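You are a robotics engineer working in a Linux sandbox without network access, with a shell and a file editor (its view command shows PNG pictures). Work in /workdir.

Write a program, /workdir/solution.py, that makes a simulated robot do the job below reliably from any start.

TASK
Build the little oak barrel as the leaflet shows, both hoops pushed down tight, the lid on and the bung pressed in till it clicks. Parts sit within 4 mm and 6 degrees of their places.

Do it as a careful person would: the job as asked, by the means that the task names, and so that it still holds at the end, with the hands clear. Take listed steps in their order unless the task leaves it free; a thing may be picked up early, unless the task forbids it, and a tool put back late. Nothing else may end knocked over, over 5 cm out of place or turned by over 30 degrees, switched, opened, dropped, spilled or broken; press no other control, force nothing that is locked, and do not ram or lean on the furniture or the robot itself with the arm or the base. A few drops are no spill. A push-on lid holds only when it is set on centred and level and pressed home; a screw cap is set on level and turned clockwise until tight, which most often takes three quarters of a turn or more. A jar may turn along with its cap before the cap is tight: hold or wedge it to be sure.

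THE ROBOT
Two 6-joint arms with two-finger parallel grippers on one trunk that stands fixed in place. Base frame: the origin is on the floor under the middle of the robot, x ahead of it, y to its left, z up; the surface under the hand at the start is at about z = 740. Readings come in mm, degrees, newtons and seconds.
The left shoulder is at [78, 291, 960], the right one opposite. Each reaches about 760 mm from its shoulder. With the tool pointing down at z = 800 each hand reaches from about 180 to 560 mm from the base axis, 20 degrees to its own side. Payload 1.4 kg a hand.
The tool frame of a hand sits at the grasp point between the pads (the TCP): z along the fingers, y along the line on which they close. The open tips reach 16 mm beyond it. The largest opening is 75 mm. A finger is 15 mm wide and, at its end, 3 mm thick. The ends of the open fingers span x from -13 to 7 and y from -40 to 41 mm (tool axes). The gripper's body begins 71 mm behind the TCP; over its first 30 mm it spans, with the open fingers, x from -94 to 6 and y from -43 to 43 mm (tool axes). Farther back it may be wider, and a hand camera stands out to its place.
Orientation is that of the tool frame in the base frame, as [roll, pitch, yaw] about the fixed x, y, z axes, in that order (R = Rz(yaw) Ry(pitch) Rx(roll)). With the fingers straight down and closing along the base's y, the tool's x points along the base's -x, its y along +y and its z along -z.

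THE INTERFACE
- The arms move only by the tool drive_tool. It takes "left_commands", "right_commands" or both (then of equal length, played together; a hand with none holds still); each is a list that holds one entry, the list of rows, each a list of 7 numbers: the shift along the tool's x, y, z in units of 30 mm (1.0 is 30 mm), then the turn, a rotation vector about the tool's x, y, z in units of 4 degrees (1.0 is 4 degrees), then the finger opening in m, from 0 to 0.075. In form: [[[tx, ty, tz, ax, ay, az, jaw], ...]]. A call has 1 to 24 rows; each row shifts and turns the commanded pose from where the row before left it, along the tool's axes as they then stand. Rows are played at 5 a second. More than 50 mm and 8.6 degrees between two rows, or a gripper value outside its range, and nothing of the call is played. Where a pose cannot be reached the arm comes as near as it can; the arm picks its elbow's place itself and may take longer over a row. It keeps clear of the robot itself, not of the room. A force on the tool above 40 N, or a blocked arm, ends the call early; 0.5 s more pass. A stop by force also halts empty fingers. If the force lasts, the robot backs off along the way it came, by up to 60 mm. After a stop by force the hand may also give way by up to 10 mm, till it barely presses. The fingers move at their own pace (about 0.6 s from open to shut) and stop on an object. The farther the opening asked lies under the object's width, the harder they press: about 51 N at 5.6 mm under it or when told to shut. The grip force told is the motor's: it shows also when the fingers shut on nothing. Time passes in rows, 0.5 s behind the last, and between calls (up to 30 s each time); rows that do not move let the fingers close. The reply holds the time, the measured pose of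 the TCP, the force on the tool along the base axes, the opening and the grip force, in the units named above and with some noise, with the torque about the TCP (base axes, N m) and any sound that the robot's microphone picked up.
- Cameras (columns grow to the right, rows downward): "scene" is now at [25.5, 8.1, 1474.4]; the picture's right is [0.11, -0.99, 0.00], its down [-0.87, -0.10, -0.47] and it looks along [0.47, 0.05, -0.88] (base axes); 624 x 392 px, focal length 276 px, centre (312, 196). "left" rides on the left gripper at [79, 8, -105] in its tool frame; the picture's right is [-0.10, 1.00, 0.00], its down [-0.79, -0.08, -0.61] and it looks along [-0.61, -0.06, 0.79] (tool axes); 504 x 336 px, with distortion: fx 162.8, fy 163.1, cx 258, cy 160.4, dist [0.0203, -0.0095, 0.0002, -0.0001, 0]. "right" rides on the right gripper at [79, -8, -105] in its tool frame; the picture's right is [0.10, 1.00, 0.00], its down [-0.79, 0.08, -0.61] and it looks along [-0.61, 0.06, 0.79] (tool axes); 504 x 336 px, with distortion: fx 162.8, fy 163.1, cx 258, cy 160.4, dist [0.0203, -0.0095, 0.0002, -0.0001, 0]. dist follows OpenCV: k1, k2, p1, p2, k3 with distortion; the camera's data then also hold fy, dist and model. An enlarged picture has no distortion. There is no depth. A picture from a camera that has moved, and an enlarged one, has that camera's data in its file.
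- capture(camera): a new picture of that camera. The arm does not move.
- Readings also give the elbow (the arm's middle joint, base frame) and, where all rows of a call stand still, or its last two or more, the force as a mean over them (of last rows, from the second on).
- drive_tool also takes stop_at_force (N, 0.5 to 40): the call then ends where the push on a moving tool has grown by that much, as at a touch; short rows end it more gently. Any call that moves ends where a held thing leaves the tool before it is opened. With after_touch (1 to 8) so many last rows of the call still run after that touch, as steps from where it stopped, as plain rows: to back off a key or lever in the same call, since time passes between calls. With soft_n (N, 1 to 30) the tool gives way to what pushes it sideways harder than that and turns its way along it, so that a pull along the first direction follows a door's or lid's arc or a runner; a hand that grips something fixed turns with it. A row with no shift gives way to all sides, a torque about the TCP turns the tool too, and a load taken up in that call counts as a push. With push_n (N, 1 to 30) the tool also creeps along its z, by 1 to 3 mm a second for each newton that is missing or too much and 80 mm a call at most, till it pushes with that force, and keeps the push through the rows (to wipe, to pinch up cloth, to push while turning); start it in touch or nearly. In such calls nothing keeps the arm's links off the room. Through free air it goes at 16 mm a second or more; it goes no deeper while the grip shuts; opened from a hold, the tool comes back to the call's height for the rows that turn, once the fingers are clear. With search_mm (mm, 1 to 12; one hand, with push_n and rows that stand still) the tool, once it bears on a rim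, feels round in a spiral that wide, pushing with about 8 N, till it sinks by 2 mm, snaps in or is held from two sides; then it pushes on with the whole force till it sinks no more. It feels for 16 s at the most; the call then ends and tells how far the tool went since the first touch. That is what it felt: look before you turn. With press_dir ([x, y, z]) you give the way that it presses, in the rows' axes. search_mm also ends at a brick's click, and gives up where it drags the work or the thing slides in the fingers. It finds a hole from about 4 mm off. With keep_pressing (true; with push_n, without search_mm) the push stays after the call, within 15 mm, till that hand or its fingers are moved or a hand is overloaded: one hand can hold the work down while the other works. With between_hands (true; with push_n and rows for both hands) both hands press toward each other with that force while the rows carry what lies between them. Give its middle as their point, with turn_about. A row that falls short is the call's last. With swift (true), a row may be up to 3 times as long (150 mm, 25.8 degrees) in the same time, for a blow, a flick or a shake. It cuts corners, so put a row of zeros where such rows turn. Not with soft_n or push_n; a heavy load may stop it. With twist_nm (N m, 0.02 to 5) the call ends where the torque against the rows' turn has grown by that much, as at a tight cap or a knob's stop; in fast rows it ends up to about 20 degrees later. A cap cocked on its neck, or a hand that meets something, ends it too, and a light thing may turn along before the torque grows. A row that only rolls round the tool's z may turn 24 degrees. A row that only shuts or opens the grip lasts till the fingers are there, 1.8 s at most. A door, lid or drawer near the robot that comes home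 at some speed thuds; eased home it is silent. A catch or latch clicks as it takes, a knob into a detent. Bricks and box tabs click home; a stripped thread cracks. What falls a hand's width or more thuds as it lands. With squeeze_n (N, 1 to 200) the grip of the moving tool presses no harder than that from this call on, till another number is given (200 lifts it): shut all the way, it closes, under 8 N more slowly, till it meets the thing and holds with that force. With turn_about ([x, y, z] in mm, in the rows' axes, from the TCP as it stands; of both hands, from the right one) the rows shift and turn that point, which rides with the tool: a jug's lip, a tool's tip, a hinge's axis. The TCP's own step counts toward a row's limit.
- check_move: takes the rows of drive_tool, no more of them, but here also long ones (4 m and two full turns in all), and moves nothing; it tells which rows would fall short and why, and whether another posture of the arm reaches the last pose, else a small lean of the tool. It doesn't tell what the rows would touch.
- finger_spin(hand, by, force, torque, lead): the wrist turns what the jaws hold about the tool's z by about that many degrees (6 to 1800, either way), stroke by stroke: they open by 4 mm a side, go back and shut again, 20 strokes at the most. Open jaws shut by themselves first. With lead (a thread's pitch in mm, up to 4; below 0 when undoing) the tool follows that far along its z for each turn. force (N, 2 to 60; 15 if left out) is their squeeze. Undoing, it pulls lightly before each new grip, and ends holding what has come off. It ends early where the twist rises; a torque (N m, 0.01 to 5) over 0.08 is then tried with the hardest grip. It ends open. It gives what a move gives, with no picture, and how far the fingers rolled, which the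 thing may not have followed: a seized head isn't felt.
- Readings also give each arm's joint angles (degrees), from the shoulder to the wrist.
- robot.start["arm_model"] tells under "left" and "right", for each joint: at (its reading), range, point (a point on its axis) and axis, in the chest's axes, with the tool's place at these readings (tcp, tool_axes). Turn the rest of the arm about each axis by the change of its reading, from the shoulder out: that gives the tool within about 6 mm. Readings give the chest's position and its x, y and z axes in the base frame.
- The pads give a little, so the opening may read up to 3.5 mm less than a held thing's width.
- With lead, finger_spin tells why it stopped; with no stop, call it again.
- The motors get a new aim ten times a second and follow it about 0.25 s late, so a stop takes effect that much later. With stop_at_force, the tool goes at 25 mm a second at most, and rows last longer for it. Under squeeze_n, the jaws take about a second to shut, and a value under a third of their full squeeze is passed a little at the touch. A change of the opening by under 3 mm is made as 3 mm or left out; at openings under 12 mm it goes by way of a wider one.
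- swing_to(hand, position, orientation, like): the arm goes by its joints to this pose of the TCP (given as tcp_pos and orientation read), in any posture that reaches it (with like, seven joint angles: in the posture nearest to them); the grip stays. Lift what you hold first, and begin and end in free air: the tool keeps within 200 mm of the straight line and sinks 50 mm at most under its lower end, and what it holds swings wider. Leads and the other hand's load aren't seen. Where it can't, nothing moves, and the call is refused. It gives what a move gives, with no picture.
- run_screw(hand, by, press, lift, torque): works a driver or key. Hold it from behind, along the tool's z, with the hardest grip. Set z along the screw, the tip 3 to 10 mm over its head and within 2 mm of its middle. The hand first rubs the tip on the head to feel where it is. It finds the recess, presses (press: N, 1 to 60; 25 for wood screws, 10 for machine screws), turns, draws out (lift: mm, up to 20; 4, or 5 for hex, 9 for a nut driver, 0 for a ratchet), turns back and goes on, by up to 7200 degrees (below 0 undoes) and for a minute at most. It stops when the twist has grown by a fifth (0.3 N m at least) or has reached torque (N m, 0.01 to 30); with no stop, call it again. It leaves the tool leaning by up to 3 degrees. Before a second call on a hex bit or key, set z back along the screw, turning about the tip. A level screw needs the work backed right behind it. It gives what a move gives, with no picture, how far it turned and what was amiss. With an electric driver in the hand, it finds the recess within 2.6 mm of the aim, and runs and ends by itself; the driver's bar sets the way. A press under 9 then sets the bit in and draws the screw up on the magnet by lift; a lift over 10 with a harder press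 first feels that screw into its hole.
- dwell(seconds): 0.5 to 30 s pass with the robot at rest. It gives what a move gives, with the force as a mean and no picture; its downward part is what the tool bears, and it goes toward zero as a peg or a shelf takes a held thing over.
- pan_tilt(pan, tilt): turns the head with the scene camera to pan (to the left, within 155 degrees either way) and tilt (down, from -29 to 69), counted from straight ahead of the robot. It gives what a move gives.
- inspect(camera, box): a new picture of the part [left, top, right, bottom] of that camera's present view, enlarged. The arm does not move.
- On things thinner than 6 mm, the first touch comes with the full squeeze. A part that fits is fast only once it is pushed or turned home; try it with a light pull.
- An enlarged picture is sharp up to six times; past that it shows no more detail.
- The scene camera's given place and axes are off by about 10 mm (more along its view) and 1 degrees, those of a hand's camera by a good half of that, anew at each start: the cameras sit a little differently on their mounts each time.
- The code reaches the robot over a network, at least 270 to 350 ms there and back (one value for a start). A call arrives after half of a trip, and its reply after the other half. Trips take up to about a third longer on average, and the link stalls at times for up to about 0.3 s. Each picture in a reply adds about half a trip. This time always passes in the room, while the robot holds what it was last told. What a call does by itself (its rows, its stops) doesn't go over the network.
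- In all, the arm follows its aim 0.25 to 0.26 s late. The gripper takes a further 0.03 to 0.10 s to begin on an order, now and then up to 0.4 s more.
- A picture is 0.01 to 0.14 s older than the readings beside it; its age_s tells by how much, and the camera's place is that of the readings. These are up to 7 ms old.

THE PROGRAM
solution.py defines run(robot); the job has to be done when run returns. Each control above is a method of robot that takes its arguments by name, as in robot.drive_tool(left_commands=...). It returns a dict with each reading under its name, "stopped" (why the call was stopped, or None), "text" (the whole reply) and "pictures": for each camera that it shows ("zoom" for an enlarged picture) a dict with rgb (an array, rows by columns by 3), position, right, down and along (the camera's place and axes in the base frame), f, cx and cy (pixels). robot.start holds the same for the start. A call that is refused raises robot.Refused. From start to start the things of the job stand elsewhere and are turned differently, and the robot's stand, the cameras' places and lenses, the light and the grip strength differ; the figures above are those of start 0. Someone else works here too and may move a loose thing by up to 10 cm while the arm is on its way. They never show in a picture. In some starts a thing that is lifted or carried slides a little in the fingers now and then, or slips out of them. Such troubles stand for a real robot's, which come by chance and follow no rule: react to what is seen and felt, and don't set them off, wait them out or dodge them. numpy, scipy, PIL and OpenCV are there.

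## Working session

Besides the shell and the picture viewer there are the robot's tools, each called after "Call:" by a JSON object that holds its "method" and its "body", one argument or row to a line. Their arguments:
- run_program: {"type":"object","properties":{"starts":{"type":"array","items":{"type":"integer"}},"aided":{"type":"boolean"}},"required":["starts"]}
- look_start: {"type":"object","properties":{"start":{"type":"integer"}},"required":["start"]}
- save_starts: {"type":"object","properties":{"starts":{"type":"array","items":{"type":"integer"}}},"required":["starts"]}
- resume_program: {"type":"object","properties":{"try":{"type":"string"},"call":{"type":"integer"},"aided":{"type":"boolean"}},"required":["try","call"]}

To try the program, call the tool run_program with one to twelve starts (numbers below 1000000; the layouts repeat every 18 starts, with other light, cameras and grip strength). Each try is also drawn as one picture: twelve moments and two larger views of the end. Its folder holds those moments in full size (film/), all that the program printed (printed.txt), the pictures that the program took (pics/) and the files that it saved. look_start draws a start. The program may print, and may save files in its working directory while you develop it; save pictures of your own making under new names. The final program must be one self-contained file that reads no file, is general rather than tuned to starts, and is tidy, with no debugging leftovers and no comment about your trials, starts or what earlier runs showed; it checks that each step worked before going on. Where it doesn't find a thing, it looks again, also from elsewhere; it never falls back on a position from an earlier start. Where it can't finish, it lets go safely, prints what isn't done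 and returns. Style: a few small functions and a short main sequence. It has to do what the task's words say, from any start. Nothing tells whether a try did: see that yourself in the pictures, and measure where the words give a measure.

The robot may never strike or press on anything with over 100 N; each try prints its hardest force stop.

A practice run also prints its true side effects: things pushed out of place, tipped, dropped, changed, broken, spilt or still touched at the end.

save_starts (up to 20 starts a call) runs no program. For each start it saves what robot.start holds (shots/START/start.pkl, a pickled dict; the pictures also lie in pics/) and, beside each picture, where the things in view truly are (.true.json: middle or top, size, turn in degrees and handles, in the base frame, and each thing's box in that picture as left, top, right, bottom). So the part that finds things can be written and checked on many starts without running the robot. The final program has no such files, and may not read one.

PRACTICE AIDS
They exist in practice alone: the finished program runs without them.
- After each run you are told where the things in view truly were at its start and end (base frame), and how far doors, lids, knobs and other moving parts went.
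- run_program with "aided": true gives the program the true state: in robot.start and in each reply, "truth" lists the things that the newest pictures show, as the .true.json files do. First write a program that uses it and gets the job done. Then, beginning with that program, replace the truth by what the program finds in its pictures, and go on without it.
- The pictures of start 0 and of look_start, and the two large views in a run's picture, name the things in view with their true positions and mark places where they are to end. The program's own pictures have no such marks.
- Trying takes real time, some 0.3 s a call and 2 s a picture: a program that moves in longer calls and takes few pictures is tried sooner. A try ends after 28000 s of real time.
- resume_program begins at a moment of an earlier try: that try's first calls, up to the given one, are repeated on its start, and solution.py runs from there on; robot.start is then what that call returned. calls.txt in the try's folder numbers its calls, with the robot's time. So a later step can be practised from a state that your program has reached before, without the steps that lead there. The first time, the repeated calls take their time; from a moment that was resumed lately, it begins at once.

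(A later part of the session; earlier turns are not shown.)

```bash
cd /workdir/dev; cat find.py plan.py
```

```text
# ---- Finding the parts

GRID, CORNER = 2., np.array([130., -700.])
STAVES = [f'stave {i}' for i in range(8)]
PARTS = ['foot', 'lid', 'large hoop', 'small hoop', *STAVES, 'bung']
HEEL, FLOOR, TOP = (-6, 0, -80), 4, 164
PLACES = {'large hoop': ('foot', 116.7), 'small hoop': ('foot', 141.8), 'lid': ('foot', 157.9), 'bung': ('lid', 4.6)}


def kind_of(name):
    return name.rstrip(' 0123456789')


def heading(v):
    return np.degrees(np.arctan2(v[1], v[0]))


def seat(azimuth, out=0., up=0., lean=1.5):
    """A stave's pose in the foot's frame."""
    return turn('z', azimuth) @ shift(47 + out, 0, FLOOR + up) @ turn('y', lean) @ inv(shift(*HEEL))


def slot(world, name):
    return 45 * (round(heading(world.local[name][:3, 3]) / 45) % 8)


def free_slots(world):
    taken = [slot(world, n) for n in world.on('foot') if n in STAVES]
    return [a for a in range(0, 360, 45) if a not in taken]


def lies(kind):
    """The ways in which a part can lie on the table, the usual one first."""
    upside_down = shift(z=POINTS[kind][:, 2].max()) @ turn('x', 180)
    return {'foot': [turn('z', a) for a in (0, 15, 30)],
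            'stave': [shift(z=11.2) @ turn('y', -90), shift(z=11) @ turn('y', 90),
                      *(shift(z=20.3) @ turn('x', a) @ turn('y', -90) for a in (67.5, -67.5))],
            'bung': [np.eye(4), upside_down, *(turn('z', a) @ shift(-16, 0, 14) @ turn('y', 87) for a in range(0, 360, 45))],
            }.get(kind, [np.eye(4), upside_down])


def nearest_lie(kind, T):
    return min(lies(kind), key=lambda L: np.linalg.norm((L - T)[2, :3]))


def table_spread(kind, across):
    return [across, across, .5, *([1, .3] if kind == 'stave' else [.2, .2]), across / 3]


def on_map(layer, points):
    """The least that a map of the table holds under some points."""
    return sample(layer, ((points[:, :2] - CORNER) / GRID)[:, ::-1], cv2.BORDER_CONSTANT).min()


def work_area(seen):
    """The whole mat with a margin, and balls (x, y, z, radius) over the leaflet, which hides a piece of its far side and leans back."""
    _, labels, stats, _ = cv2.connectedComponentsWithStats(np.pad(seen, 40).astype(np.uint8))
    largest = (labels == np.argmax(np.r_[0, stats[1:, 4]])).astype(np.uint8)
    mat = cv2.erode(cv2.dilate(largest, np.ones((75, 75))), np.ones((55, 55)))[40:-40, 40:-40].copy()
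    edge = np.array([CORNER + GRID * np.array([np.flatnonzero(mat[:, j]).max(initial=0), j]) for j in range(170, 531, 20)])
    balls = [(x + 20 + h / 2, y, TABLE + h, 30) for x, y in edge if 450 < x < edge[:, 0].max() - 30 for h in range(10, 270, 50)]
    return mat, np.reshape(balls, (-1, 4))


def top_view(world, views, camera):
    """Masks of wood, iron and mat as seen from above. What is hidden by known things counts as mat."""
    x, y = np.meshgrid(CORNER[0] + GRID * np.arange(330), CORNER[1] + GRID * np.arange(700), indexing='ij')
    C = inv(world.pose(camera))
    c = apply(C, np.stack([x, y, 0 * x + TABLE + 14], -1))
    tone, light, known = layers = np.zeros((3, *x.shape), np.float32)
    for view in views:
        uv = view.project(c)
        inside = ((uv > 0) & (uv < np.array(view.size[::-1]) - 1)).all(-1) & (c[..., 2] > 1)
        mat_light = np.median(view.light[view.tone < -.1]) if (view.tone < -.1).any() else 100
        label = cv2.dilate(render(view, [(m, C @ T) for _, m, T, _ in world.things([])]), np.ones((5, 5)))
        for layer, image in zip(layers, (view.tone, view.light / mat_light, label)):
            layer[inside] = sample(image, uv)[inside]
    wood, iron = (tone > .17) & (light > .3) & (known == 0), (light > 0) & (light < .55) & (tone < .17) & (known == 0)
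    mat = (tone < -.08) & ~iron & (known == 0)
    if world.mat is None:
        world.mat, world.leaflet = work_area(mat)
    return [(m * world.mat).astype(np.float32) for m in (wood, iron, mat | (known > 0))]


def spots(kind, wood, iron, mat, area):
    """Likely (x, y, yaw) of parts of one kind, the best first."""
    u, v = np.mgrid[-50:51, -50:51] * GRID
    r = np.hypot(u, v)

    def mean(mask, where):
        return cv2.filter2D(mask, -1, (where / where.sum()).astype(np.float32), borderType=cv2.BORDER_CONSTANT)

    yaws = [0]
    if kind == 'stave':
        yaws, scores = range(-90, 90, 6), []
        for a in np.radians(yaws):
            along, across = np.abs(u * np.cos(a) + v * np.sin(a)), np.abs(v * np.cos(a) - u * np.sin(a))
            body = np.maximum(along - 80, across - .383 * stave_radius(np.minimum(along, 80)))
            scores.append(mean(np.maximum(wood, .8 * iron), body < -1) * mean(1 - wood, (body > 1) & (body < 8)))
    elif kind == 'foot':
        scores = [mean(wood, r < 38) * mean(1 - wood - mat, (r > 48) & (r < 57))]
    elif kind == 'lid':
        scores = [mean(wood, (r > 16) & (r < 50)) * mean(1 - wood, (r > 56) & (r < 64))]
    elif kind == 'bung':
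        scores = [mean(wood, r < 13) * mean(1 - wood, (r > 24) & (r < 32))]
    else:
        scores = [np.minimum(1.3 * mean(iron, (r > 55) & (r < 64)), 1) * mean(mat, r < 44) * (.5 + .5 * mean(mat, (r > 72) & (r < 80)))]
    score, best = np.max(scores, 0) * area, np.argmax(scores, 0)
    out = []
    while score.max() > .35 and len(out) < 3:
        i, j = np.unravel_index(score.argmax(), score.shape)
        out.append((*(CORNER + GRID * np.array([i, j])), yaws[best[i, j]]))
        cv2.circle(score, (int(j), int(i)), 18, 0, -1)
    return out


def nearest_view(world, views, camera, point):
    c = apply(inv(world.pose(camera)), point)
    return min(views, key=lambda v: np.abs(v.project(c) / v.size[::-1] - .5).max())


def guesses(world, views, camera, name):
    """Groups of (pose, spread, parent, doubt) at which a missing part may be: on the table, propped on something, or fallen into its place."""
    kind, fallen = kind_of(name), name in world.lifted
    doubt = 0 if kind in ('stave', 'foot') else .03 if fallen or camera != 'scene' else .25
    for x, y, yaw in spots(kind, *top_view(world, views, camera), world.mat):
        flat = [(shift(x, y, TABLE) @ turn('z', yaw) @ lie, table_spread(kind, 25), None, doubt * bool(i)) for i, lie in enumerate(lies(kind))]
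        yield flat + [(shift(z=5) @ T, [25, 25, 6, 10, 10, 8], None, odd + .07) for T, _, _, odd in flat if world.lifted and kind != 'bung']
    base, z = PLACES.get(name, ('foot', 0))
    if fallen and base in world.parent:
        if kind == 'stave':
            yield [(world.pose(base) @ seat(a), [1] * 6, base, 0) for a in free_slots(world)]
        elif kind != 'foot':
            yield [(world.pose(base) @ shift(z=z + up), [2, 2, 4, 5, 5, 0], base, up / 270) for up in (0, 8)]


def plausible(world, view, camera, name):
    """How well a part's place on the table bears out its outline: it lies on the mat, much of it shows, and a stave's char is where it is seen."""
    T, kind = inv(world.pose(camera)) @ world.pose(name), kind_of(name)
    label = render(view, [(mesh, T) for mesh in SHAPES[kind]])
    if not (label.any() and on_map(world.mat, world.pose(name)[None, :3, 3])):
        return 0
    shown = len(world.measure(view, camera, [name])[0]) / max(len(edges(view, [(mesh, T) for mesh in SHAPES[kind]], len(SHAPES[kind]))), 1)
    bright = view.red > .35 * np.percentile(view.red[label > 0], 95)
    return min(.4 + shown, 1) * (((label == 1) == bright)[label > 0].mean() ** .5 if kind == 'stave' else 1)


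def find(world, views, camera, name):
    """Looks for a part, and enters it if it is there."""
    kind, best = kind_of(name), (.55, None)
    for group in list(guesses(world, views, camera, name)):
        for T, spread, parent, doubt in group:
            view = nearest_view(world, views, camera, T[:3, 3])
            world.put(name, T, spread, parent)
            local, P, share = world.fit(view, camera, [name], 10)
            world.local[name] = local[name]
            score = (share[name] or 0) * (1 if parent else plausible(world, view, camera, name))
            best = max(best, (score - doubt, (local, P, view, parent)), key=lambda b: b[0])
        if kind == 'stave' and best[1]:
            break
    world.parent.pop(name, None)
    world.score = best[0]  # dev
    if best[1]:
        world.local, world.P, view, world.parent[name] = best[1]
        if kind == 'lid':
            world.turn_over(name, turn('z', batten_yaw(world, view, camera)))
    return bool(best[1])


def follow_barrel(world, view):
    """Finds the barrel again in the head camera's picture, in case it has been pushed. Returns the share of its outline found."""
    names, T, C = ['foot', *world.on('foot')], world.pose('foot'), inv(world.pose('scene'))
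    things = world.things(names)
    label = render(view, [(mesh, C @ P) for _, mesh, P, _ in things])
    own, wood = (np.array([0] + [test(name, mesh) for name, mesh, _, _ in things], np.float32)[label]
                 for test in (lambda n, m: n in names, lambda n, m: n in names and m.material == WOOD))
    rim = cv2.dilate(own, np.ones((9, 9))) - own
    rows, columns = cv2.boundingRect(rim.astype(np.uint8))[1::2], cv2.boundingRect(rim.astype(np.uint8))[::2]
    pattern = (wood / wood.sum() - rim / rim.sum())[rows[0]:sum(rows), columns[0]:sum(columns)]
    seen = cv2.matchTemplate((view.tone > .17).astype(np.float32), pattern, cv2.TM_CCORR)
    moves = np.c_[np.mgrid[-110:111:3, -110:111:3].reshape(2, -1).T, np.zeros(74 ** 2)]
    middle = apply(T, (0, 0, 70))
    uv = view.project(apply(C, middle + moves)) - view.project(apply(C, middle)) + (columns[0], rows[0])
    best = (-1, None)
    for move in (np.zeros(3), moves[np.argmax(sample(seen, uv, cv2.BORDER_CONSTANT))]):
        for yaw in (0, -12, 12):
            world.put('foot', shift(*move) @ T @ turn('z', yaw), table_spread('foot', 10))
            local, P, share = world.fit(view, 'scene', names, 8)
            best = max(best, (np.mean([s for s in share.values() if s is not None] or [0]) - abs(yaw) / 300, (local, P)), key=lambda b: b[0])
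    world.local, world.P = best[1]
    return best[0]


def batten_yaw(world, view, camera):
    """How far the lid's battens are turned from where they were thought to be."""
    T, light = inv(world.pose(camera)) @ world.pose('lid'), np.log(view.light + 10)
    x, y = np.meshgrid(np.add.outer([-37.5, -26.9, 26.9, 37.5], [-1.2, 1.2]), np.linspace(-28, 28, 20), indexing='ij')
    lines = np.stack([x, y, 0 * x + 29.6], -1)

    def contrast(yaw):
        seen = sample(light, view.project(apply(T @ turn('z', yaw), lines)))
        return np.abs((seen[::2] - seen[1::2]).mean(1)).sum()
    return max(np.arange(-90, 90, 1.), key=contrast)


# ---- Planning grips and ways

MIRROR = np.diag([1., -1, 1, 1])
OTHER = {'left': 'right', 'right': 'left'}
SITE = shift(330, 0, TABLE)
NOTHING = np.zeros((0, 4))
MEETINGS = [shift(330, 140, 950) @ turn('z', 105) @ turn('y', -40) @ turn('x', -10),
            shift(283, 115, 927) @ turn('z', 72) @ turn('y', -53) @ turn('x', -12)]


def mirrored(T, side):
    return T if side > 0 else MIRROR @ T @ MIRROR


def beads(a, b, r, n):
    return np.c_[np.linspace(a, b, n), np.full(n, r)]


def carried(T, balls):
    return np.c_[apply(T, balls[:, :3]), balls[:, 3]]


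HAND = np.concatenate([*(beads((x, -35, -86), (x, 35, -86), 22, 3) for x in (-76, -44, -12)), beads((-44, 0, -110), (-44, 0, -166), 38, 3),
                       beads((0, 0, -150), (60, 0, -140), 22, 3), beads((90, -12, -120), (90, 12, -120), 32, 2)])
SHOULDERS = np.r_[beads((60, 300, 860), (60, 300, 980), 60, 4), beads((60, -300, 860), (60, -300, 980), 60, 4)]
BARREL = np.concatenate([carried(SITE @ turn('z', a), beads((44, 0, 22), (44, 0, 146), 24, 6)) for a in range(0, 360, 30)])


def arm_balls(hand, q, jaw):
    """Balls (x, y, z, radius) that cover the fingers, and balls that cover the rest of the arm."""
    shoulder, elbow, wrist, palm, tool = links(hand, q)
    finger = np.r_[beads((1, jaw / 2 + 1, 11), (0, jaw / 2 + 8, -60), 6, 6), beads((-12, jaw / 2 + 1, -8), (-55, jaw / 2 + 14, -55), 10, 5)]
    return carried(tool, np.r_[finger, finger * (1, -1, 1, 1)]), np.r_[
        carried(tool, HAND), beads(wrist[:3, 3], palm[:3, 3], 45, 3), beads(apply(elbow, (-60, 0, 0)), wrist[:3, 3], 45, 7),
        beads(shoulder[:3, 3], elbow[:3, 3], 50, 6)]


def part_balls(world, names):
    return np.pad(np.concatenate([np.zeros((0, 3)), *map(world.points, names)]), ((0, 0), (0, 1)), constant_values=2)


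def all_but(world, names):
    """Balls over the leaflet and all parts but those named."""
    return np.r_[part_balls(world, [n for n in world.parent if n not in names]), world.leaflet]


def distance(A, B):
    return (cdist(A[:, :3], B[:, :3]) - A[:, 3:] - B[:, 3]).min(initial=999)


def from_robot(tool, load=NOTHING):
    """How far a hand and its load are from the robot's platform and shoulders."""
    balls = carried(tool, np.r_[HAND, load])
    platform = np.hypot(np.maximum(balls[:, 0] - 146, 0), np.maximum(balls[:, 2] - 843, 0)) - balls[:, 3]
    return min(platform.min(), distance(balls, SHOULDERS))


def room(hand, T, jaw, obstacles):
    """How far a hand at T is from the obstacles and the table in mm, or from its joints' ends in degrees. Its fingers need less."""
    free = margin(hand, T)
    if free < 0:
        return free - 99
    q = ik(hand, T)
    fingers, arm = arm_balls(hand, q, jaw)
    tips = np.interp(distance(fingers, obstacles), [-5, 3, 100], [-5, 17, 114])
    return min(free, from_robot(T), tips, distance(arm, obstacles), (arm[:, 2] - arm[:, 3]).min() - TABLE)


def pinch(way, pitch):
    """A hand above the origin, which its fingertips just reach; they close along x, and the hand leans by pitch along y."""
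    depth = 7 * np.cos(np.radians(pitch)) + max(np.sin(np.radians(pitch)) * np.array([7.4, -3.5]))
    return shift(z=depth) @ turn('x', 180) @ turn('z', 90 * way) @ turn('y', -pitch) @ shift(1, 0, -9)


def grips(kind, awkward=False):
    """The hand's poses in a part's frame by which it can be taken, the best first. Awkward ones serve only to move it or turn it over."""
    def around(T, step, end=360):
        return [turn('z', a) @ T for a in range(0, end, step)]

    def across(z, roll=0):
        return [turn('z', roll) @ shift(x * (1 + abs(roll) / 30), 0, z) @ turn('y', a) @ turn('z', 90) for x, a in ((-7, 90), (9.5, -90))]

    rim = {'foot': (55.9, 11, 13.5), 'large hoop': (62, 7, -9.3), 'small hoop': (57.4, 7, -14)}
    pitches, others = (15, 0, 28, 40), (0, 15, -15, 30, -30, 40, -42)
    if kind == 'stave':
        spots, pitches = across(0) + [shift(4.7, -4 * s) @ turn('x', -90 * s) for s in (1, -1)], (0, -8, -15)
        more = spots + [T for roll in (0, 10, -10, 22, -22, 35, -35) for z in (0, 28, -28, 50, -50, 68, -68) for T in across(z, roll)]
    elif kind == 'lid':
        spots, more = ([shift(x, 0, 18) @ turn('z', a) for x in (-32.2, 32.2) for a in ways] for ways in ([0], [0, 90]))
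    elif kind == 'bung':
        spots, others = around(shift(z=17), 18, 180), (0, 15, 30, 90, 75, 60)
        more = around(shift(z=9) @ turn('x', 180), 18, 180) + [shift(7, 0, 15) @ turn('y', -90)]
    else:
        r, z, lean = rim[kind]
        spots = around(shift(r, 0, z) @ turn('y', lean), 45 if kind == 'foot' else 20)
        more = [T @ shift(z=3) @ turn('x', 180) for T in spots]
    choices = [(T, pitch) for pitch in pitches for T in spots] + [(T, pitch) for pitch in others for T in more] * awkward
    return [T @ pinch(way, pitch) for T, pitch in choices for way in (1, -1)]


def width(kind, grip):
    """What the fingers' gap reads in a grip."""
    if kind == 'stave':
        z = abs(apply(grip, (0, 0, 9))[2])
        return .74 * stave_radius(.87 * z) if abs(grip[1, 1]) > .7 else 14 if z > 30 else 11
    if kind == 'lid':
        return 11.2 if abs(grip[0, 1]) > .7 else 62
    if kind == 'bung':
        return 21.7 if reversed_grip(grip) and abs(grip[2, 1]) < .7 else 29.2
    return 2.6 if kind == 'foot' else 2


def opening(kind, grip):
    return min(width(kind, grip) + (12.4 if kind == 'foot' else 24), 66.4 if kind == 'stave' else 75)


def reversed_grip(grip):
    """Whether a round part is held from below or from the side."""
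    return grip[2, 2] > -.6


def from_above(kind, T, awkward=False):
    """The grips that are open to a part lying at T."""
    slant = lambda grip: .3 if kind != 'stave' else .2 if abs(grip[1, 1]) > .7 else .55
    return [g for g in grips(kind, awkward) if (T @ g)[2, 2] < -.65 and abs((T @ g)[2, 1]) < slant(g)]


def off_table(T, jaw):
    """A hand's pose, raised as far as its fingertips would be in the table."""
    tips = apply(T, [(x, y * (jaw / 2 + 2), 16) for x in (-4.5, 6.4) for y in (1, -1)])
    return shift(z=max(0, TABLE + 1 - tips[:, 2].min())) @ T


def choose_grip(world, name, hands=SIDE, goals=(), extra=NOTHING, awkward=False):
    """The room, hand and grip with which a part is best taken, so that it can be brought to one of the goals."""
    kind, T = kind_of(name), world.pose(name)
    obstacles = np.r_[all_but(world, [name, *world.held()]), extra]
    usable = from_above(kind, T, awkward)
    failed = lambda h, G: sum(hand == h and np.linalg.norm(to_vec(inv(F) @ G)) < 12 for hand, F in world.tried)
    options = [(min(room(h, T @ g, opening(kind, g), obstacles), 22) - rank - 12 * failed(h, T @ g), h, g)
               for h in hands for g, rank in zip(usable, np.linspace(0, 4, len(usable)))]
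    best = (-99, None, None)
    for free, hand, grip in sorted(options, key=lambda o: -o[0]):
        if free <= best[0]:
            break
        free = min(free, max((room(hand, G @ grip, 30, NOTHING) for G in goals), default=free),
                   *(room(hand, shift(z=z) @ T @ grip, opening(kind, grip), obstacles) for z in (35, 70)))
        if free > best[0]:
            best = (free, hand, grip)
    return best


def free_spots(world, name):
    """Places for a part in the hand where it is out of the way and can be taken again; first those nearby and well inside the mat's edge."""
    kind, T, hand, grip = kind_of(name), world.pose(name), world.parent[name], inv(world.local[name])
    lie, obstacles = nearest_lie(kind, T), np.r_[all_but(world, [name]), BARREL]
    own, edge = carried(inv(T), part_balls(world, [name])), GRID * cv2.distanceTransform(world.mat, cv2.DIST_L2, 3)
    again = from_above(kind, lie)[:2] if kind == 'stave' else [grip]
    level = shift(z=TABLE) @ turn('z', to_vec(T @ inv(lie))[5]) @ lie
    spots = [shift(x, y * SIDE[hand]) @ turn('z', a) @ level for x in range(240, 620, 20) for y in range(140, 580, 20) for a in range(-90, 91, 30)]
    spots.sort(key=lambda G: np.linalg.norm(to_vec(inv(T) @ G)) + 4 * max(0, 170 - on_map(edge, G[None, :3, 3])))
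    for gap in (22, 10):
        for G in spots:
            balls = carried(G, own)
            if (on_map(edge, balls) > 18 + gap and distance(balls, obstacles) > gap
                    and min(room(hand, shift(z=z) @ G @ grip, opening(kind, grip), obstacles) for z in (0, 70)) > 14
                    and max(room(hand, G @ g, opening(kind, g), obstacles) for g in again) > 18):
                yield G


def face_grip(way):
    """The right hand on the top end of a stave, a finger on each face."""
    return shift(-5.7, 0, 70) @ turn('y', -13) @ turn('x', 180) @ turn('z', 90 * way) @ turn('y', -20) @ shift(5.5)


def backed(grip, back):
    """A hand drawn back from a grip, along its fingers' middle."""
    return grip @ turn('y', 20) @ shift(z=-back) @ turn('y', -20)


def meeting(world, name, wanted):
    """A pose for a part in one hand, and one of the wanted grips, at which the other hand can take it."""
    kind, giver, held = kind_of(name), world.parent[name], inv(world.local[name])
    taker, own = OTHER[giver], np.pad(POINTS[kind][::3], ((0, 0), (0, 1)), constant_values=10)
    ground = np.r_[BARREL, world.leaflet, all_but(world, [name])[::5]]
    middle = (330, 160 * SIDE[giver], 940)

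    def rated(S, grip):
        free = min(margin(giver, S @ held), *(margin(taker, S @ backed(grip, back)) for back in (0, 75)))
        if free < 0:
            return free - 99, S, grip
        others = np.concatenate([*arm_balls(giver, ik(giver, S @ held), opening(kind, held)), ground])
        free = min(room(giver, S @ held, 70, ground), distance(carried(S, own), ground),
                   *(room(taker, S @ backed(grip, back), opening(kind, grip), others) for back in (0, 75)))
        return min(free, 24) - .03 * np.linalg.norm(S[:3, 3] - middle) - 4 * (S @ grip @ cam_in_tool(taker))[2, 2], S, grip

    merit, random = lambda option: option[0], np.random.default_rng(0)
    best = max((rated(mirrored(S, SIDE[giver]), wanted[0]) for S in MEETINGS), key=merit)
    if best[0] > 10:
        return best[1:]
    hands = [fk(giver, random.uniform(Q_LOW, Q_HIGH)) for _ in range(4000)]
    poses = [S for S in (T @ inv(held) for T in hands) if np.linalg.norm(S[:3, 3] - middle) < 250]
    starts = [rated(pose(S[:3, :3], middle), wanted[i]) for S in poses for i in random.integers(len(wanted), size=8)]
    for found in sorted(starts, key=merit)[-10:]:
        for size in np.linspace(1, .1, 250):
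            S = found[1] @ from_vec(size * random.normal(size=6) * [25, 25, 25, 14, 14, 14])
            found = max(found, rated(S, found[2]), rated(found[1], wanted[random.integers(len(wanted))]), key=merit)
        best = max(best, found, key=merit)
    if best[0] < 0:
        raise Trouble(f'no way to pass the {kind} to the other hand')
    return best[1:]


def next_slot(world, giver, count):
    """The slot for the next of the count staves on the giver's side, so that the wall grows in one piece from the far side to the near."""
    free = sorted(free_slots(world), key=lambda a: -SIDE[giver] * heading((world.pose('foot') @ turn('z', a))[:3, 0]))
    beside = [a for a in free if not {(a + 45) % 360, (a - 45) % 360} <= set(free)]
    return min(beside or free, key=lambda a: abs(free.index(a) + 1 - count))


def raised(T, z):
    return shift(z=max(0, z - T[2, 3])) @ T


def rest(hand):
    return down(310, 340 * SIDE[hand], 960)


def route(world, hand, goal, jaw, vias=()):
    """Poses that take a hand, and what it holds, to a goal by its joints without touching anything."""
    start, held, other = world.pose(hand), world.on(hand), OTHER[hand]
    load = carried(inv(start), part_balls(world, held))
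    there = ik(other, world.pose(other))
    obstacles = np.concatenate([all_but(world, held), *arm_balls(other, world.q[other] if there is None else there, world.gap[other])])

    def clear(q):
        balls = np.concatenate([*arm_balls(hand, q, jaw), carried(fk(hand, q), load)])
        return min(distance(balls, obstacles), (balls[:, 2] - balls[:, 3]).min() - TABLE, from_robot(fk(hand, q), load))

    first, last, best = ik(hand, start), ik(hand, goal), (-999, None)
    if last is None:
        raise Trouble(f'the {hand} hand cannot reach {goal[:3, 3].round()}')
    first = world.q[hand] if first is None else first
    enough, random = min(25, clear(first) - 3, clear(last) - 3), np.random.default_rng(0)
    plain = [[], *([via] for via in vias)]
    for z in (900, 980):
        plain += [[raised(goal, z)], [raised(start, z)], [raised(start, z), raised(goal, z)], [rest(hand)], [raised(start, z), rest(hand), raised(goal, z)]]
    odd = ([fk(hand, first + (last - first) * t + random.normal(0, 16, 6)) for t in stops] for stops in [(.5,), (.3,), (.7,), (.2, .8)] * 100)
    for ways, wanted in ((plain, enough), (odd, min(enough, 10))):
        for way in ways:
            if best[0] >= wanted:
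                break
            if all(margin(hand, T) > 6 for T in way):
                Q = [first, *(ik(hand, T) for T in way), last]
                least = min(clear(q) for a, b in zip(Q, Q[1:]) for q in np.linspace(a, b, int(np.abs(b - a).max() / 5) + 2))
                best = max(best, (least, way), key=lambda b: b[0])
    if best[0] < min(enough, 3):
        raise Trouble(f'no clear way for the {hand} hand')
    return [*best[1], goal]
```

Call:
{"method": "resume_program", "body": {
  "try": "052_start1011",
  "call": 628
}}

```text
start 1011: the program ran to its end; ended at 1426 s after 167 calls; force stops 0; side effects: none; picture: runs/058_start1011/film.png
truly, at the start (base frame, mm): barrel foot middle [320.0, 93.0, 752.0], turned 86.0 degrees; oak stave middle [315.0, -59.0, 751.0], turned -148.0 degrees; oak stave middle [273.0, -153.0, 751.0], turned -151.0 degrees; oak stave middle [279.0, -235.0, 751.0], turned -170.0 degrees; oak stave middle [400.0, -355.0, 751.0], turned 152.0 degrees; oak stave middle [248.0, 211.0, 751.0], turned -144.0 degrees; oak stave middle [259.0, 297.0, 751.0], turned -141.0 degrees; oak stave middle [272.0, 377.0, 751.0], turned 122.0 degrees; oak stave middle [310.0, 480.0, 751.0], turned 147.0 degrees; large hoop middle [494.0, 151.0, 748.0], turned -172.0 degrees; small hoop middle [480.0, 362.0, 748.0], turned 10.0 degrees; barrel lid middle [516.0, -87.0, 755.0], turned 89.0 degrees; cork bung middle [426.0, -123.0, 755.0], turned 174.0 degrees; barrel leaflet middle [696.0, 105.0, 873.0], turned -94.0 degrees
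truly, at the end (base frame, mm): barrel foot middle [325.0, 2.0, 752.0], turned 67.0 degrees; oak stave middle [345.0, -47.0, 824.0], turned -67.0 degrees; oak stave middle [373.0, -18.0, 824.0], turned -23.0 degrees; oak stave middle [305.0, -47.0, 824.0], turned -113.0 degrees; oak stave middle [276.0, -18.0, 824.0], turned -158.0 degrees; oak stave middle [373.0, 22.0, 824.0], turned 23.0 degrees; oak stave middle [345.0, 51.0, 824.0], turned 68.0 degrees; oak stave middle [305.0, 51.0, 824.0], turned 112.0 degrees; oak stave middle [276.0, 22.0, 824.0], turned 157.0 degrees; large hoop middle [325.0, 1.0, 866.0], turned -141.0 degrees; small hoop middle [325.0, 1.0, 890.0], turned -100.0 degrees; barrel lid middle [270.0, 437.0, 755.0], turned 179.0 degrees; cork bung middle [273.0, 437.0, 766.0], turned 25.0 degrees; folded teal t-shirt middle [353.0, -681.0, 771.0], turned -89.0 degrees; folded teal t-shirt middle [344.0, -678.0, 750.0], turned -91.0 degrees
/workdir/runs/052_start1011/ck_t628.pkl
Trying again: no room to put the bung aside
Trying again: the bung has slipped
Trying again: the bung is not where it was
Trying again: the bung is not where it was
Trying again: the bung is not where it was
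Trying again: the bung is not where it was
Trying again: the bung is not where it was
['bung']
```

Call:
{"method": "resume_program", "body": {
  "try": "052_start1011",
  "call": 686
}}

```text
start 1011: the program ran to its end; ended at 1325 s after 62 calls; force stops 0; side effects: none; picture: runs/059_start1011/film.png
truly, at the start (base frame, mm): barrel foot middle [320.0, 93.0, 752.0], turned 86.0 degrees; oak stave middle [315.0, -59.0, 751.0], turned -148.0 degrees; oak stave middle [273.0, -153.0, 751.0], turned -151.0 degrees; oak stave middle [279.0, -235.0, 751.0], turned -170.0 degrees; oak stave middle [400.0, -355.0, 751.0], turned 152.0 degrees; oak stave middle [248.0, 211.0, 751.0], turned -144.0 degrees; oak stave middle [259.0, 297.0, 751.0], turned -141.0 degrees; oak stave middle [272.0, 377.0, 751.0], turned 122.0 degrees; oak stave middle [310.0, 480.0, 751.0], turned 147.0 degrees; large hoop middle [494.0, 151.0, 748.0], turned -172.0 degrees; small hoop middle [480.0, 362.0, 748.0], turned 10.0 degrees; barrel lid middle [516.0, -87.0, 755.0], turned 89.0 degrees; cork bung middle [426.0, -123.0, 755.0], turned 174.0 degrees; barrel leaflet middle [696.0, 105.0, 873.0], turned -94.0 degrees
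truly, at the end (base frame, mm): barrel foot middle [324.0, 3.0, 752.0], turned 68.0 degrees; oak stave middle [345.0, -45.0, 824.0], turned -67.0 degrees; oak stave middle [373.0, -16.0, 824.0], turned -22.0 degrees; oak stave middle [304.0, -46.0, 824.0], turned -112.0 degrees; oak stave middle [276.0, -18.0, 824.0], turned -157.0 degrees; oak stave middle [372.0, 24.0, 824.0], turned 23.0 degrees; oak stave middle [344.0, 52.0, 824.0], turned 68.0 degrees; oak stave middle [303.0, 51.0, 824.0], turned 113.0 degrees; oak stave middle [275.0, 23.0, 824.0], turned 158.0 degrees; large hoop middle [324.0, 3.0, 866.0], turned -140.0 degrees; small hoop middle [324.0, 3.0, 890.0], turned -99.0 degrees; barrel lid middle [325.0, 4.0, 912.0], turned 113.0 degrees; cork bung middle [325.0, 4.0, 917.0], turned 112.0 degrees; folded teal t-shirt middle [353.0, -681.0, 771.0], turned -89.0 degrees; folded teal t-shirt middle [344.0, -678.0, 750.0], turned -91.0 degrees
/workdir/runs/052_start1011/ck_t686.pkl
Trying again: the bung is not in the barrel
[]
```

```bash
cd /workdir/dev; cat rig.py main.py; sed -n 1,200p job.py
```

```text
# ---- Moving and looking

class Trouble(Exception):
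    """A step that didn't work."""


class Rig:
    """The robot, moved and read in true coordinates."""

    def __init__(self, robot):
        self.robot, self.world, self.jaw = robot, World(), {h: 75. for h in SIDE}
        self.gripped, self.pressed = {}, set()
        self.lens = {c: dict(p, size=np.array(p['rgb'].shape[1::-1]), cast=colour_cast(p['rgb'])) for c, p in robot.start['pictures'].items()}
        self.note(robot.start)

    def note(self, reply):
        self.reply = reply
        self.read = {h: pose(Rot.from_euler('xyz', reply[h + '_orientation'], degrees=True).as_matrix(), reply[h + '_tcp_pos']) for h in SIDE}
        for h in SIDE:
            q = ik(h, self.read[h])
            told = np.delete(reply[h + '_joint angles'], 2)
            self.world.moved(h, q if q is not None and np.abs(q - told).max() < 1 else told, reply[h + '_finger_gap'])
        return reply

    def rows(self, hand, path, count=0):
        """The rows that take a hand through read poses, filled up to count with rows that stand still."""
        path = [self.read[hand], *path]
        path += path[-1:] * (count + 1 - len(path))
        return [[*map(float, to_vec(inv(a) @ b) / [30, 30, 30, 4, 4, 4]), self.jaw[hand] / 1000] for a, b in zip(path, path[1:])]

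    def reaches(self, hand, goal):
        """Whether a hand can come down on a goal without meeting the robot itself or stretching its elbow, which upsets the readings."""
        try:
            way = route(self.world, hand, shift(z=70) @ goal, self.jaw[hand]) + [shift(z=z) @ goal for z in (52, 35, 17, 0)]
            path = self.path(hand, way, mm=200, deg=45)
            return (min(ik(hand, T)[2] for T in path[-5:]) > 39
                    and 'would meet' not in self.robot.check_move(**{hand + '_commands': [self.rows(hand, path)]})['text'])
        except (Trouble, self.robot.Refused):
            return False

    def play(self, paths, settle=1, **options):
        """Takes the hands through lists of read poses, one for each row."""
        n = max(map(len, paths.values())) + settle
        rows = {h: self.rows(h, path, n) for h, path in paths.items()}
        for i in range(0, n, 24):
            reply = self.note(self.robot.drive_tool(**{h + '_commands': [r[i:i + 24]] for h, r in rows.items()}, **options))
            if reply['stopped']:
                if 'stop_at_force' in options and 'left the tool' not in reply['stopped']:
                    break
                raise Trouble(reply['stopped'])
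        return reply

    def path(self, hand, goals, straight=False, mm=40., deg=7.5):
        """Read poses that lead through true poses, by the joints or in straight lines."""
        A, out = self.read[hand], []
        for goal in goals:
            B = self.world.reading_for(hand, goal)
            qa, qb = ik(hand, A), ik(hand, B)
            if qb is None:
                raise Trouble(f'the {hand} hand cannot reach {goal[:3, 3].round()}')
            at = (lambda t: between(A, B, t)) if straight or qa is None else (lambda t: fk(hand, qa + (qb - qa) * t))
            fine = [at(t) for t in np.linspace(0, 1, 9)]
            steps = np.array([to_vec(inv(a) @ b) for a, b in zip(fine, fine[1:])])
            n = int(8 * max(np.linalg.norm(steps[:, :3], axis=1).max() / mm, np.linalg.norm(steps[:, 3:], axis=1).max() / deg)) + 1
            out += [at((i + 1) / n) for i in range(n)]
            A = B
        return out

    def swing(self, **goals):
        return self.play({h: self.path(h, g if isinstance(g, list) else [g]) for h, g in goals.items()})

    def go(self, hand, goal, vias=()):
        return self.swing(**{hand: route(self.world, hand, goal, self.jaw[hand], vias)})

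    def slide(self, hand, *goals, mm=15., deg=4., **options):
        return self.play({hand: self.path(hand, goals, True, mm, deg)}, **options)

    def lower(self, hand, goal, force, mm=3, slack=3):
        """Lowers a hand gently to a goal, and makes sure that nothing stopped it short."""
        for _ in range(2):
            self.slide(hand, shift(z=-1) @ goal, mm=mm, stop_at_force=force)
            if self.world.pose(hand)[2, 3] < goal[2, 3] + slack:
                return
        raise Trouble(f'something is in the way of the {hand} hand')

    def grip(self, hand, jaw):
        """Opens or shuts the fingers, a second time if a jolt stopped them. Returns their gap."""
        self.jaw[hand] = jaw
        try:
            self.play({hand: []}, settle=3)
        except Trouble:
            self.play({hand: []}, settle=3)
        return self.world.gap[hand]

    def picture(self, camera, points=None, border=10):
        """An enlarged picture of the part of a camera's view that holds the points."""
        lens = self.lens[camera.split()[0]]
        low, high = np.zeros(2), lens['size']
        if points is not None:
            c = apply(inv(self.world.pose(camera)), points)
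            uv = lens['f'] * c[:, :2] / np.maximum(c[:, 2:], 1) + (lens['cx'], lens['cy'])
            low, high = np.clip(uv.min(0) - border, 0, lens['size']), np.clip(uv.max(0) + border, 0, lens['size'])
        half = lens['size'] / 2 * np.clip(((high - low) / lens['size']).max(), 1 / 6, .98)
        middle = np.clip((low + high) / 2, half, lens['size'] - half)
        pic = self.robot.inspect(camera=camera.split()[0], box=[*map(float, middle - half), *map(float, middle + half)])['pictures']['zoom']
        if camera == 'scene':
            self.world.head = pose(np.c_[pic['right'], pic['down'], pic['along']], pic['position'])
        return View(pic, lens['cast'])

    def look(self, camera, *names, border=10):
        """Looks at some parts (or with none, at the whole view) and updates all that is in the picture. Returns the share found of the first, if it shows."""
        view = self.picture(camera, np.concatenate([self.world.points(n) for n in names]) if names else None, border)
        shares = self.study(view, camera)
        return shares[names[0]] if names else None

    def study(self, view, camera):
        empty = [h for h in SIDE if not self.world.on(h)]
        return self.world.see(view, camera, [*self.world.parent, *empty])

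    def check(self, camera, name):
        """Makes sure that a part is where it is thought to be; a loose one that isn't is looked for at once."""
        share, loose = self.look(camera, name), self.world.parent[name] is None
        if loose if share is None else share < .5:
            if loose:
                self.world.parent.pop(name)
                find(self.world, [self.picture(camera)], camera, name)
            raise Trouble(f'the {kind_of(name)} is not where it was')


def withdraw(rig):
    """Leaves both hands empty and clear of the work."""
    try:
        for hand in SIDE:
            let_go(rig, hand)
        rest_hands(rig)
    except Exception as trouble:
        print(f'The hands stay where they are: {trouble}')


def run(robot):
    rig = Rig(robot)
    try:
        survey(rig)
        calibrate(rig)
        build(rig)
    except Exception as trouble:
        print(f'Stopped: {trouble}')
    withdraw(rig)
    print('Not done: ' + ', '.join(undone(rig)) if undone(rig) else 'The barrel is built.')


# ---- The steps of the job

RIM = {'large hoop': (59.4, 17), 'small hoop': (54, 16.2)}


def holding(world, name, T):
    """The hand's pose that brings the part it holds to T."""
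    return T @ inv(world.local[name])


def by_end(world, name):
    """Whether a stave is held by its end."""
    return abs(world.local[name][2, 2]) > .8


def missing(world):
    return [n for n in PARTS if n not in world.parent]


def tilt(T):
    return np.degrees(np.arccos(min(T[2, 2], 1)))


def in_place(world, name):
    """Whether a part sits in the barrel as it should."""
    base, z = PLACES.get(name, ('foot', 0))
    if world.parent.get(name) != base:
        return False
    T = inv(seat(slot(world, name)) if name in STAVES else shift(z=z)) @ world.local[name]
    return np.linalg.norm(T[:3, 3]) < (4.5 if name in STAVES else 3.5) and tilt(T) < 4.5


def rest_hands(rig):
    rig.swing(**{h: route(rig.world, h, rest(h), rig.jaw[h]) for h in SIDE})


def survey(rig):
    """Checks the parts with the head camera, and looks for those that are missing, if need be also with the hands' cameras."""
    w = rig.world
    rig.swing(**{h: route(w, h, rest(h) if w.on(h) else down(150, 560 * s, 990, 70 * s, 10), rig.jaw[h]) for h, s in SIDE.items()})
    rig.note(rig.robot.pan_tilt(pan=0, tilt=62))
    rig.picture('scene')
    views = [rig.picture('scene', [(x, y + d, 750) for x in (160, 720) for d in (-200, 200)], 0) for y in (-430, 430, 0)]
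    if w.on('foot') and follow_barrel(w, views[-1]) < .3:
        for name in w.on('lid') + w.on('foot'):
            w.parent.pop(name)
        rig.pressed.clear()
    loose = w.on(None) + w.on('foot') * ('large hoop' not in w.on('foot'))
    nearest = {n: nearest_view(w, views, 'scene', w.pose(n)[:3, 3]) for n in loose}
    for view in views:
        for name, share in w.see(view, 'scene', [n for n in loose if nearest[n] is view]).items():
            if share is not None and share < (.2 if w.parent[name] else .5) and not w.on(name):
                w.parent.pop(name)
    for name in missing(w):
        find(w, views, 'scene', name)
    rest_hands(rig)
    for hand, spot in ((h, s) for s in ((440, 190, 950, -50), (300, 260, 1000, 20)) for h in SIDE):
        if missing(w) and not w.on(hand):
            rig.go(hand, mirrored(down(*spot), SIDE[hand]))
            view = rig.picture(hand + ' camera')
            rig.study(view, hand + ' camera')
            for name in missing(w):
                find(w, [view], hand + ' camera', name)
            rig.go(hand, rest(hand))


def calibrate(rig):
    """Lets each hand's camera see its fingers and the parts from a few sides."""
    for jaw, spot in ((75, (330, 330, 920, 0, 0)), (14, (380, 170, 880, -30, 15)), (75, (300, 400, 870, 35, -10))):
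        rig.jaw = {h: jaw for h in SIDE}
        rig.swing(**{h: mirrored(down(*spot), s) for h, s in SIDE.items()})
        for h in SIDE:
            rig.look(h + ' camera')
    rest_hands(rig)


def regard(rig, name, *others):
    """Looks at a part in the hand, which may have slid between the fingers. Returns the shares found of all outlines."""
    w, camera = rig.world, rig.world.parent[name] + ' camera'
    L = inv(w.local[name])
    view = rig.picture(camera, np.concatenate([w.points(n) for n in (name, *others)]))
    for spread in ([2, .1, 2, .3, 2, .3], [8, .3, 8, 1.5, 8, 1.5]):
        w.loosen(name, spread, L[:3, :3], L[:3, 3])
        if (w.fit(view, camera, [name])[2][name] or 0) > .72:
            break
    shares = rig.study(view, camera)
    if shares[name] is not None and shares[name] < .4:
        raise Trouble(f'the {kind_of(name)} has slipped')
    return shares


def regard_over_barrel(rig, name):
    w = rig.world
    if name == 'bung':
        shares = {'lid': rig.look(w.parent[name] + ' camera', 'lid', name)}
    else:
        shares = regard(rig, name, 'foot')
    if max(shares.get(n) or 0 for n in ['foot', *w.on('foot')]) < .4:
        raise Trouble('the barrel is not where it was')


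def close_on(rig, hand, name, gap, slack=3):
    if abs(rig.grip(hand, 0) - gap) > min(slack, .7 * gap):
        raise Trouble(f'no proper grip on the {kind_of(name)}')
    rig.gripped[hand] = gap
    rig.world.attach(name, hand)
    rig.world.lifted.add(name)


def next_grip(rig, name, hands, goals):
    """A hand and a grip for a part on the table. Grips that have been tried in vain come last."""
    w = rig.world
    for _ in range(30):
        choice = choose_grip(w, name, hands, goals)
        free, hand, grip = choice if choice[0] > 6 else choose_grip(w, name, awkward=True)
        if free < -6:
            break
        w.tried.append((hand, w.pose(name) @ grip))
        rig.jaw[hand] = opening(kind_of(name), grip)
        if rig.reaches(hand, w.pose(name) @ grip):
            return hand, grip
    w.tried.clear()
    raise Trouble(f'the {kind_of(name)} is out of reach')


def take(rig, name, hands, goals=()):
    """Grips a part that lies on the table, and lifts it, leaning away from the barrel."""
    hand, grip = next_grip(rig, name, hands, goals)
    w, kind, camera = rig.world, kind_of(name), hand + ' camera'
    rig.go(hand, shift(z=70) @ w.pose(name) @ grip)
    rig.check(camera, name)
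    rig.slide(hand, shift(z=26) @ w.pose(name) @ grip)
    rig.check(camera, name)
    slack = 3 + 16 * np.linalg.norm((w.pose(name) - nearest_lie(kind, w.pose(name)))[2, :3])
    rig.lower(hand, off_table(shift(z=1) @ w.pose(name) @ grip, rig.jaw[hand]), 15, mm=5, slack=slack)
    close_on(rig, hand, name, width(kind, grip), slack)
    w.tried.clear()
    w.loosen(name, slack * np.array([.5, .5, .5, 1, 1, 1]), pivot=grip[:3, 3])
    near = distance(part_balls(w, [name]), part_balls(w, w.on('foot'))) < 25
    rig.slide(hand, shift(*near * 20 * unit((w.pose(name) - SITE)[:2, 3]), 70) @ w.pose(hand))
    regard(rig, name)


def put_down(rig, name, goal):
    w, hand, kind = rig.world, rig.world.parent[name], kind_of(name)
    rig.go(hand, holding(w, name, shift(z=50) @ goal))
    regard(rig, name)
    jaw = opening(kind, inv(w.local[name]))
    low = off_table(holding(w, name, goal), jaw)
    rig.slide(hand, shift(z=10) @ low)
    rig.lower(hand, low, 10, slack=7)
    rig.grip(hand, jaw)
    w.put(name, goal, table_spread(kind, 4))
    rig.slide(hand, shift(z=70) @ w.pose(hand))
    rig.check(hand + ' camera', name)
    rig.go(hand, rest(hand))


def put_aside(rig, name):
    w = rig.world
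    if w.parent[name] is None:
        y = w.pose(name)[1, 3]
        middle = np.median([w.pose(n)[1, 3] for n in STAVES if n in w.parent]) if name in STAVES and abs(y) < 70 else 0
        take(rig, name, ['left' if y > middle else 'right'])
    for spot in free_spots(w, name):
        if rig.reaches(w.parent[name], holding(w, name, spot)):
            return put_down(rig, name, spot)
    raise Trouble(f'no room to put the {kind_of(name)} aside')


def fetch(rig, name, hands=SIDE, goals=()):
    """Gets a part into a hand, so that it can be brought to one of the goals. One that lies badly is moved or turned over first."""
    w = rig.world
    if name not in w.parent:
        raise Trouble(f'the {kind_of(name)} is missing')
    for _ in range(3):
        if w.parent[name] is None:
            take(rig, name, hands, goals)
        hand, grip = w.parent[name], inv(w.local[name])
        if name not in STAVES and reversed_grip(grip):
            hand_over(rig, name, grips(kind_of(name)))
        elif abs(grip[2, 3]) < 20 or by_end(w, name) if name in STAVES else max(room(hand, G @ grip, 30, NOTHING) for G in goals) > 3:
            return
        put_aside(rig, name)
        hands = SIDE
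    raise Trouble(f'no good grip on the {kind_of(name)}')


def in_the_way(world):
    """The parts that would be in the barrel's way, or out of reach behind it."""
    free = lambda name: min(distance(part_balls(world, [name]), BARREL), choose_grip(world, name, extra=BARREL)[0])
    return [n for n in world.on(None) if n != 'foot' and free(n) < (6 if n in world.lifted else 12)]


def set_foot(rig):
    """Sets the foot where both hands reach all round it, with a corner toward the robot."""
    w, goal = rig.world, SITE @ turn('z', 22.5)
    if 'foot' in w.on(None):
```

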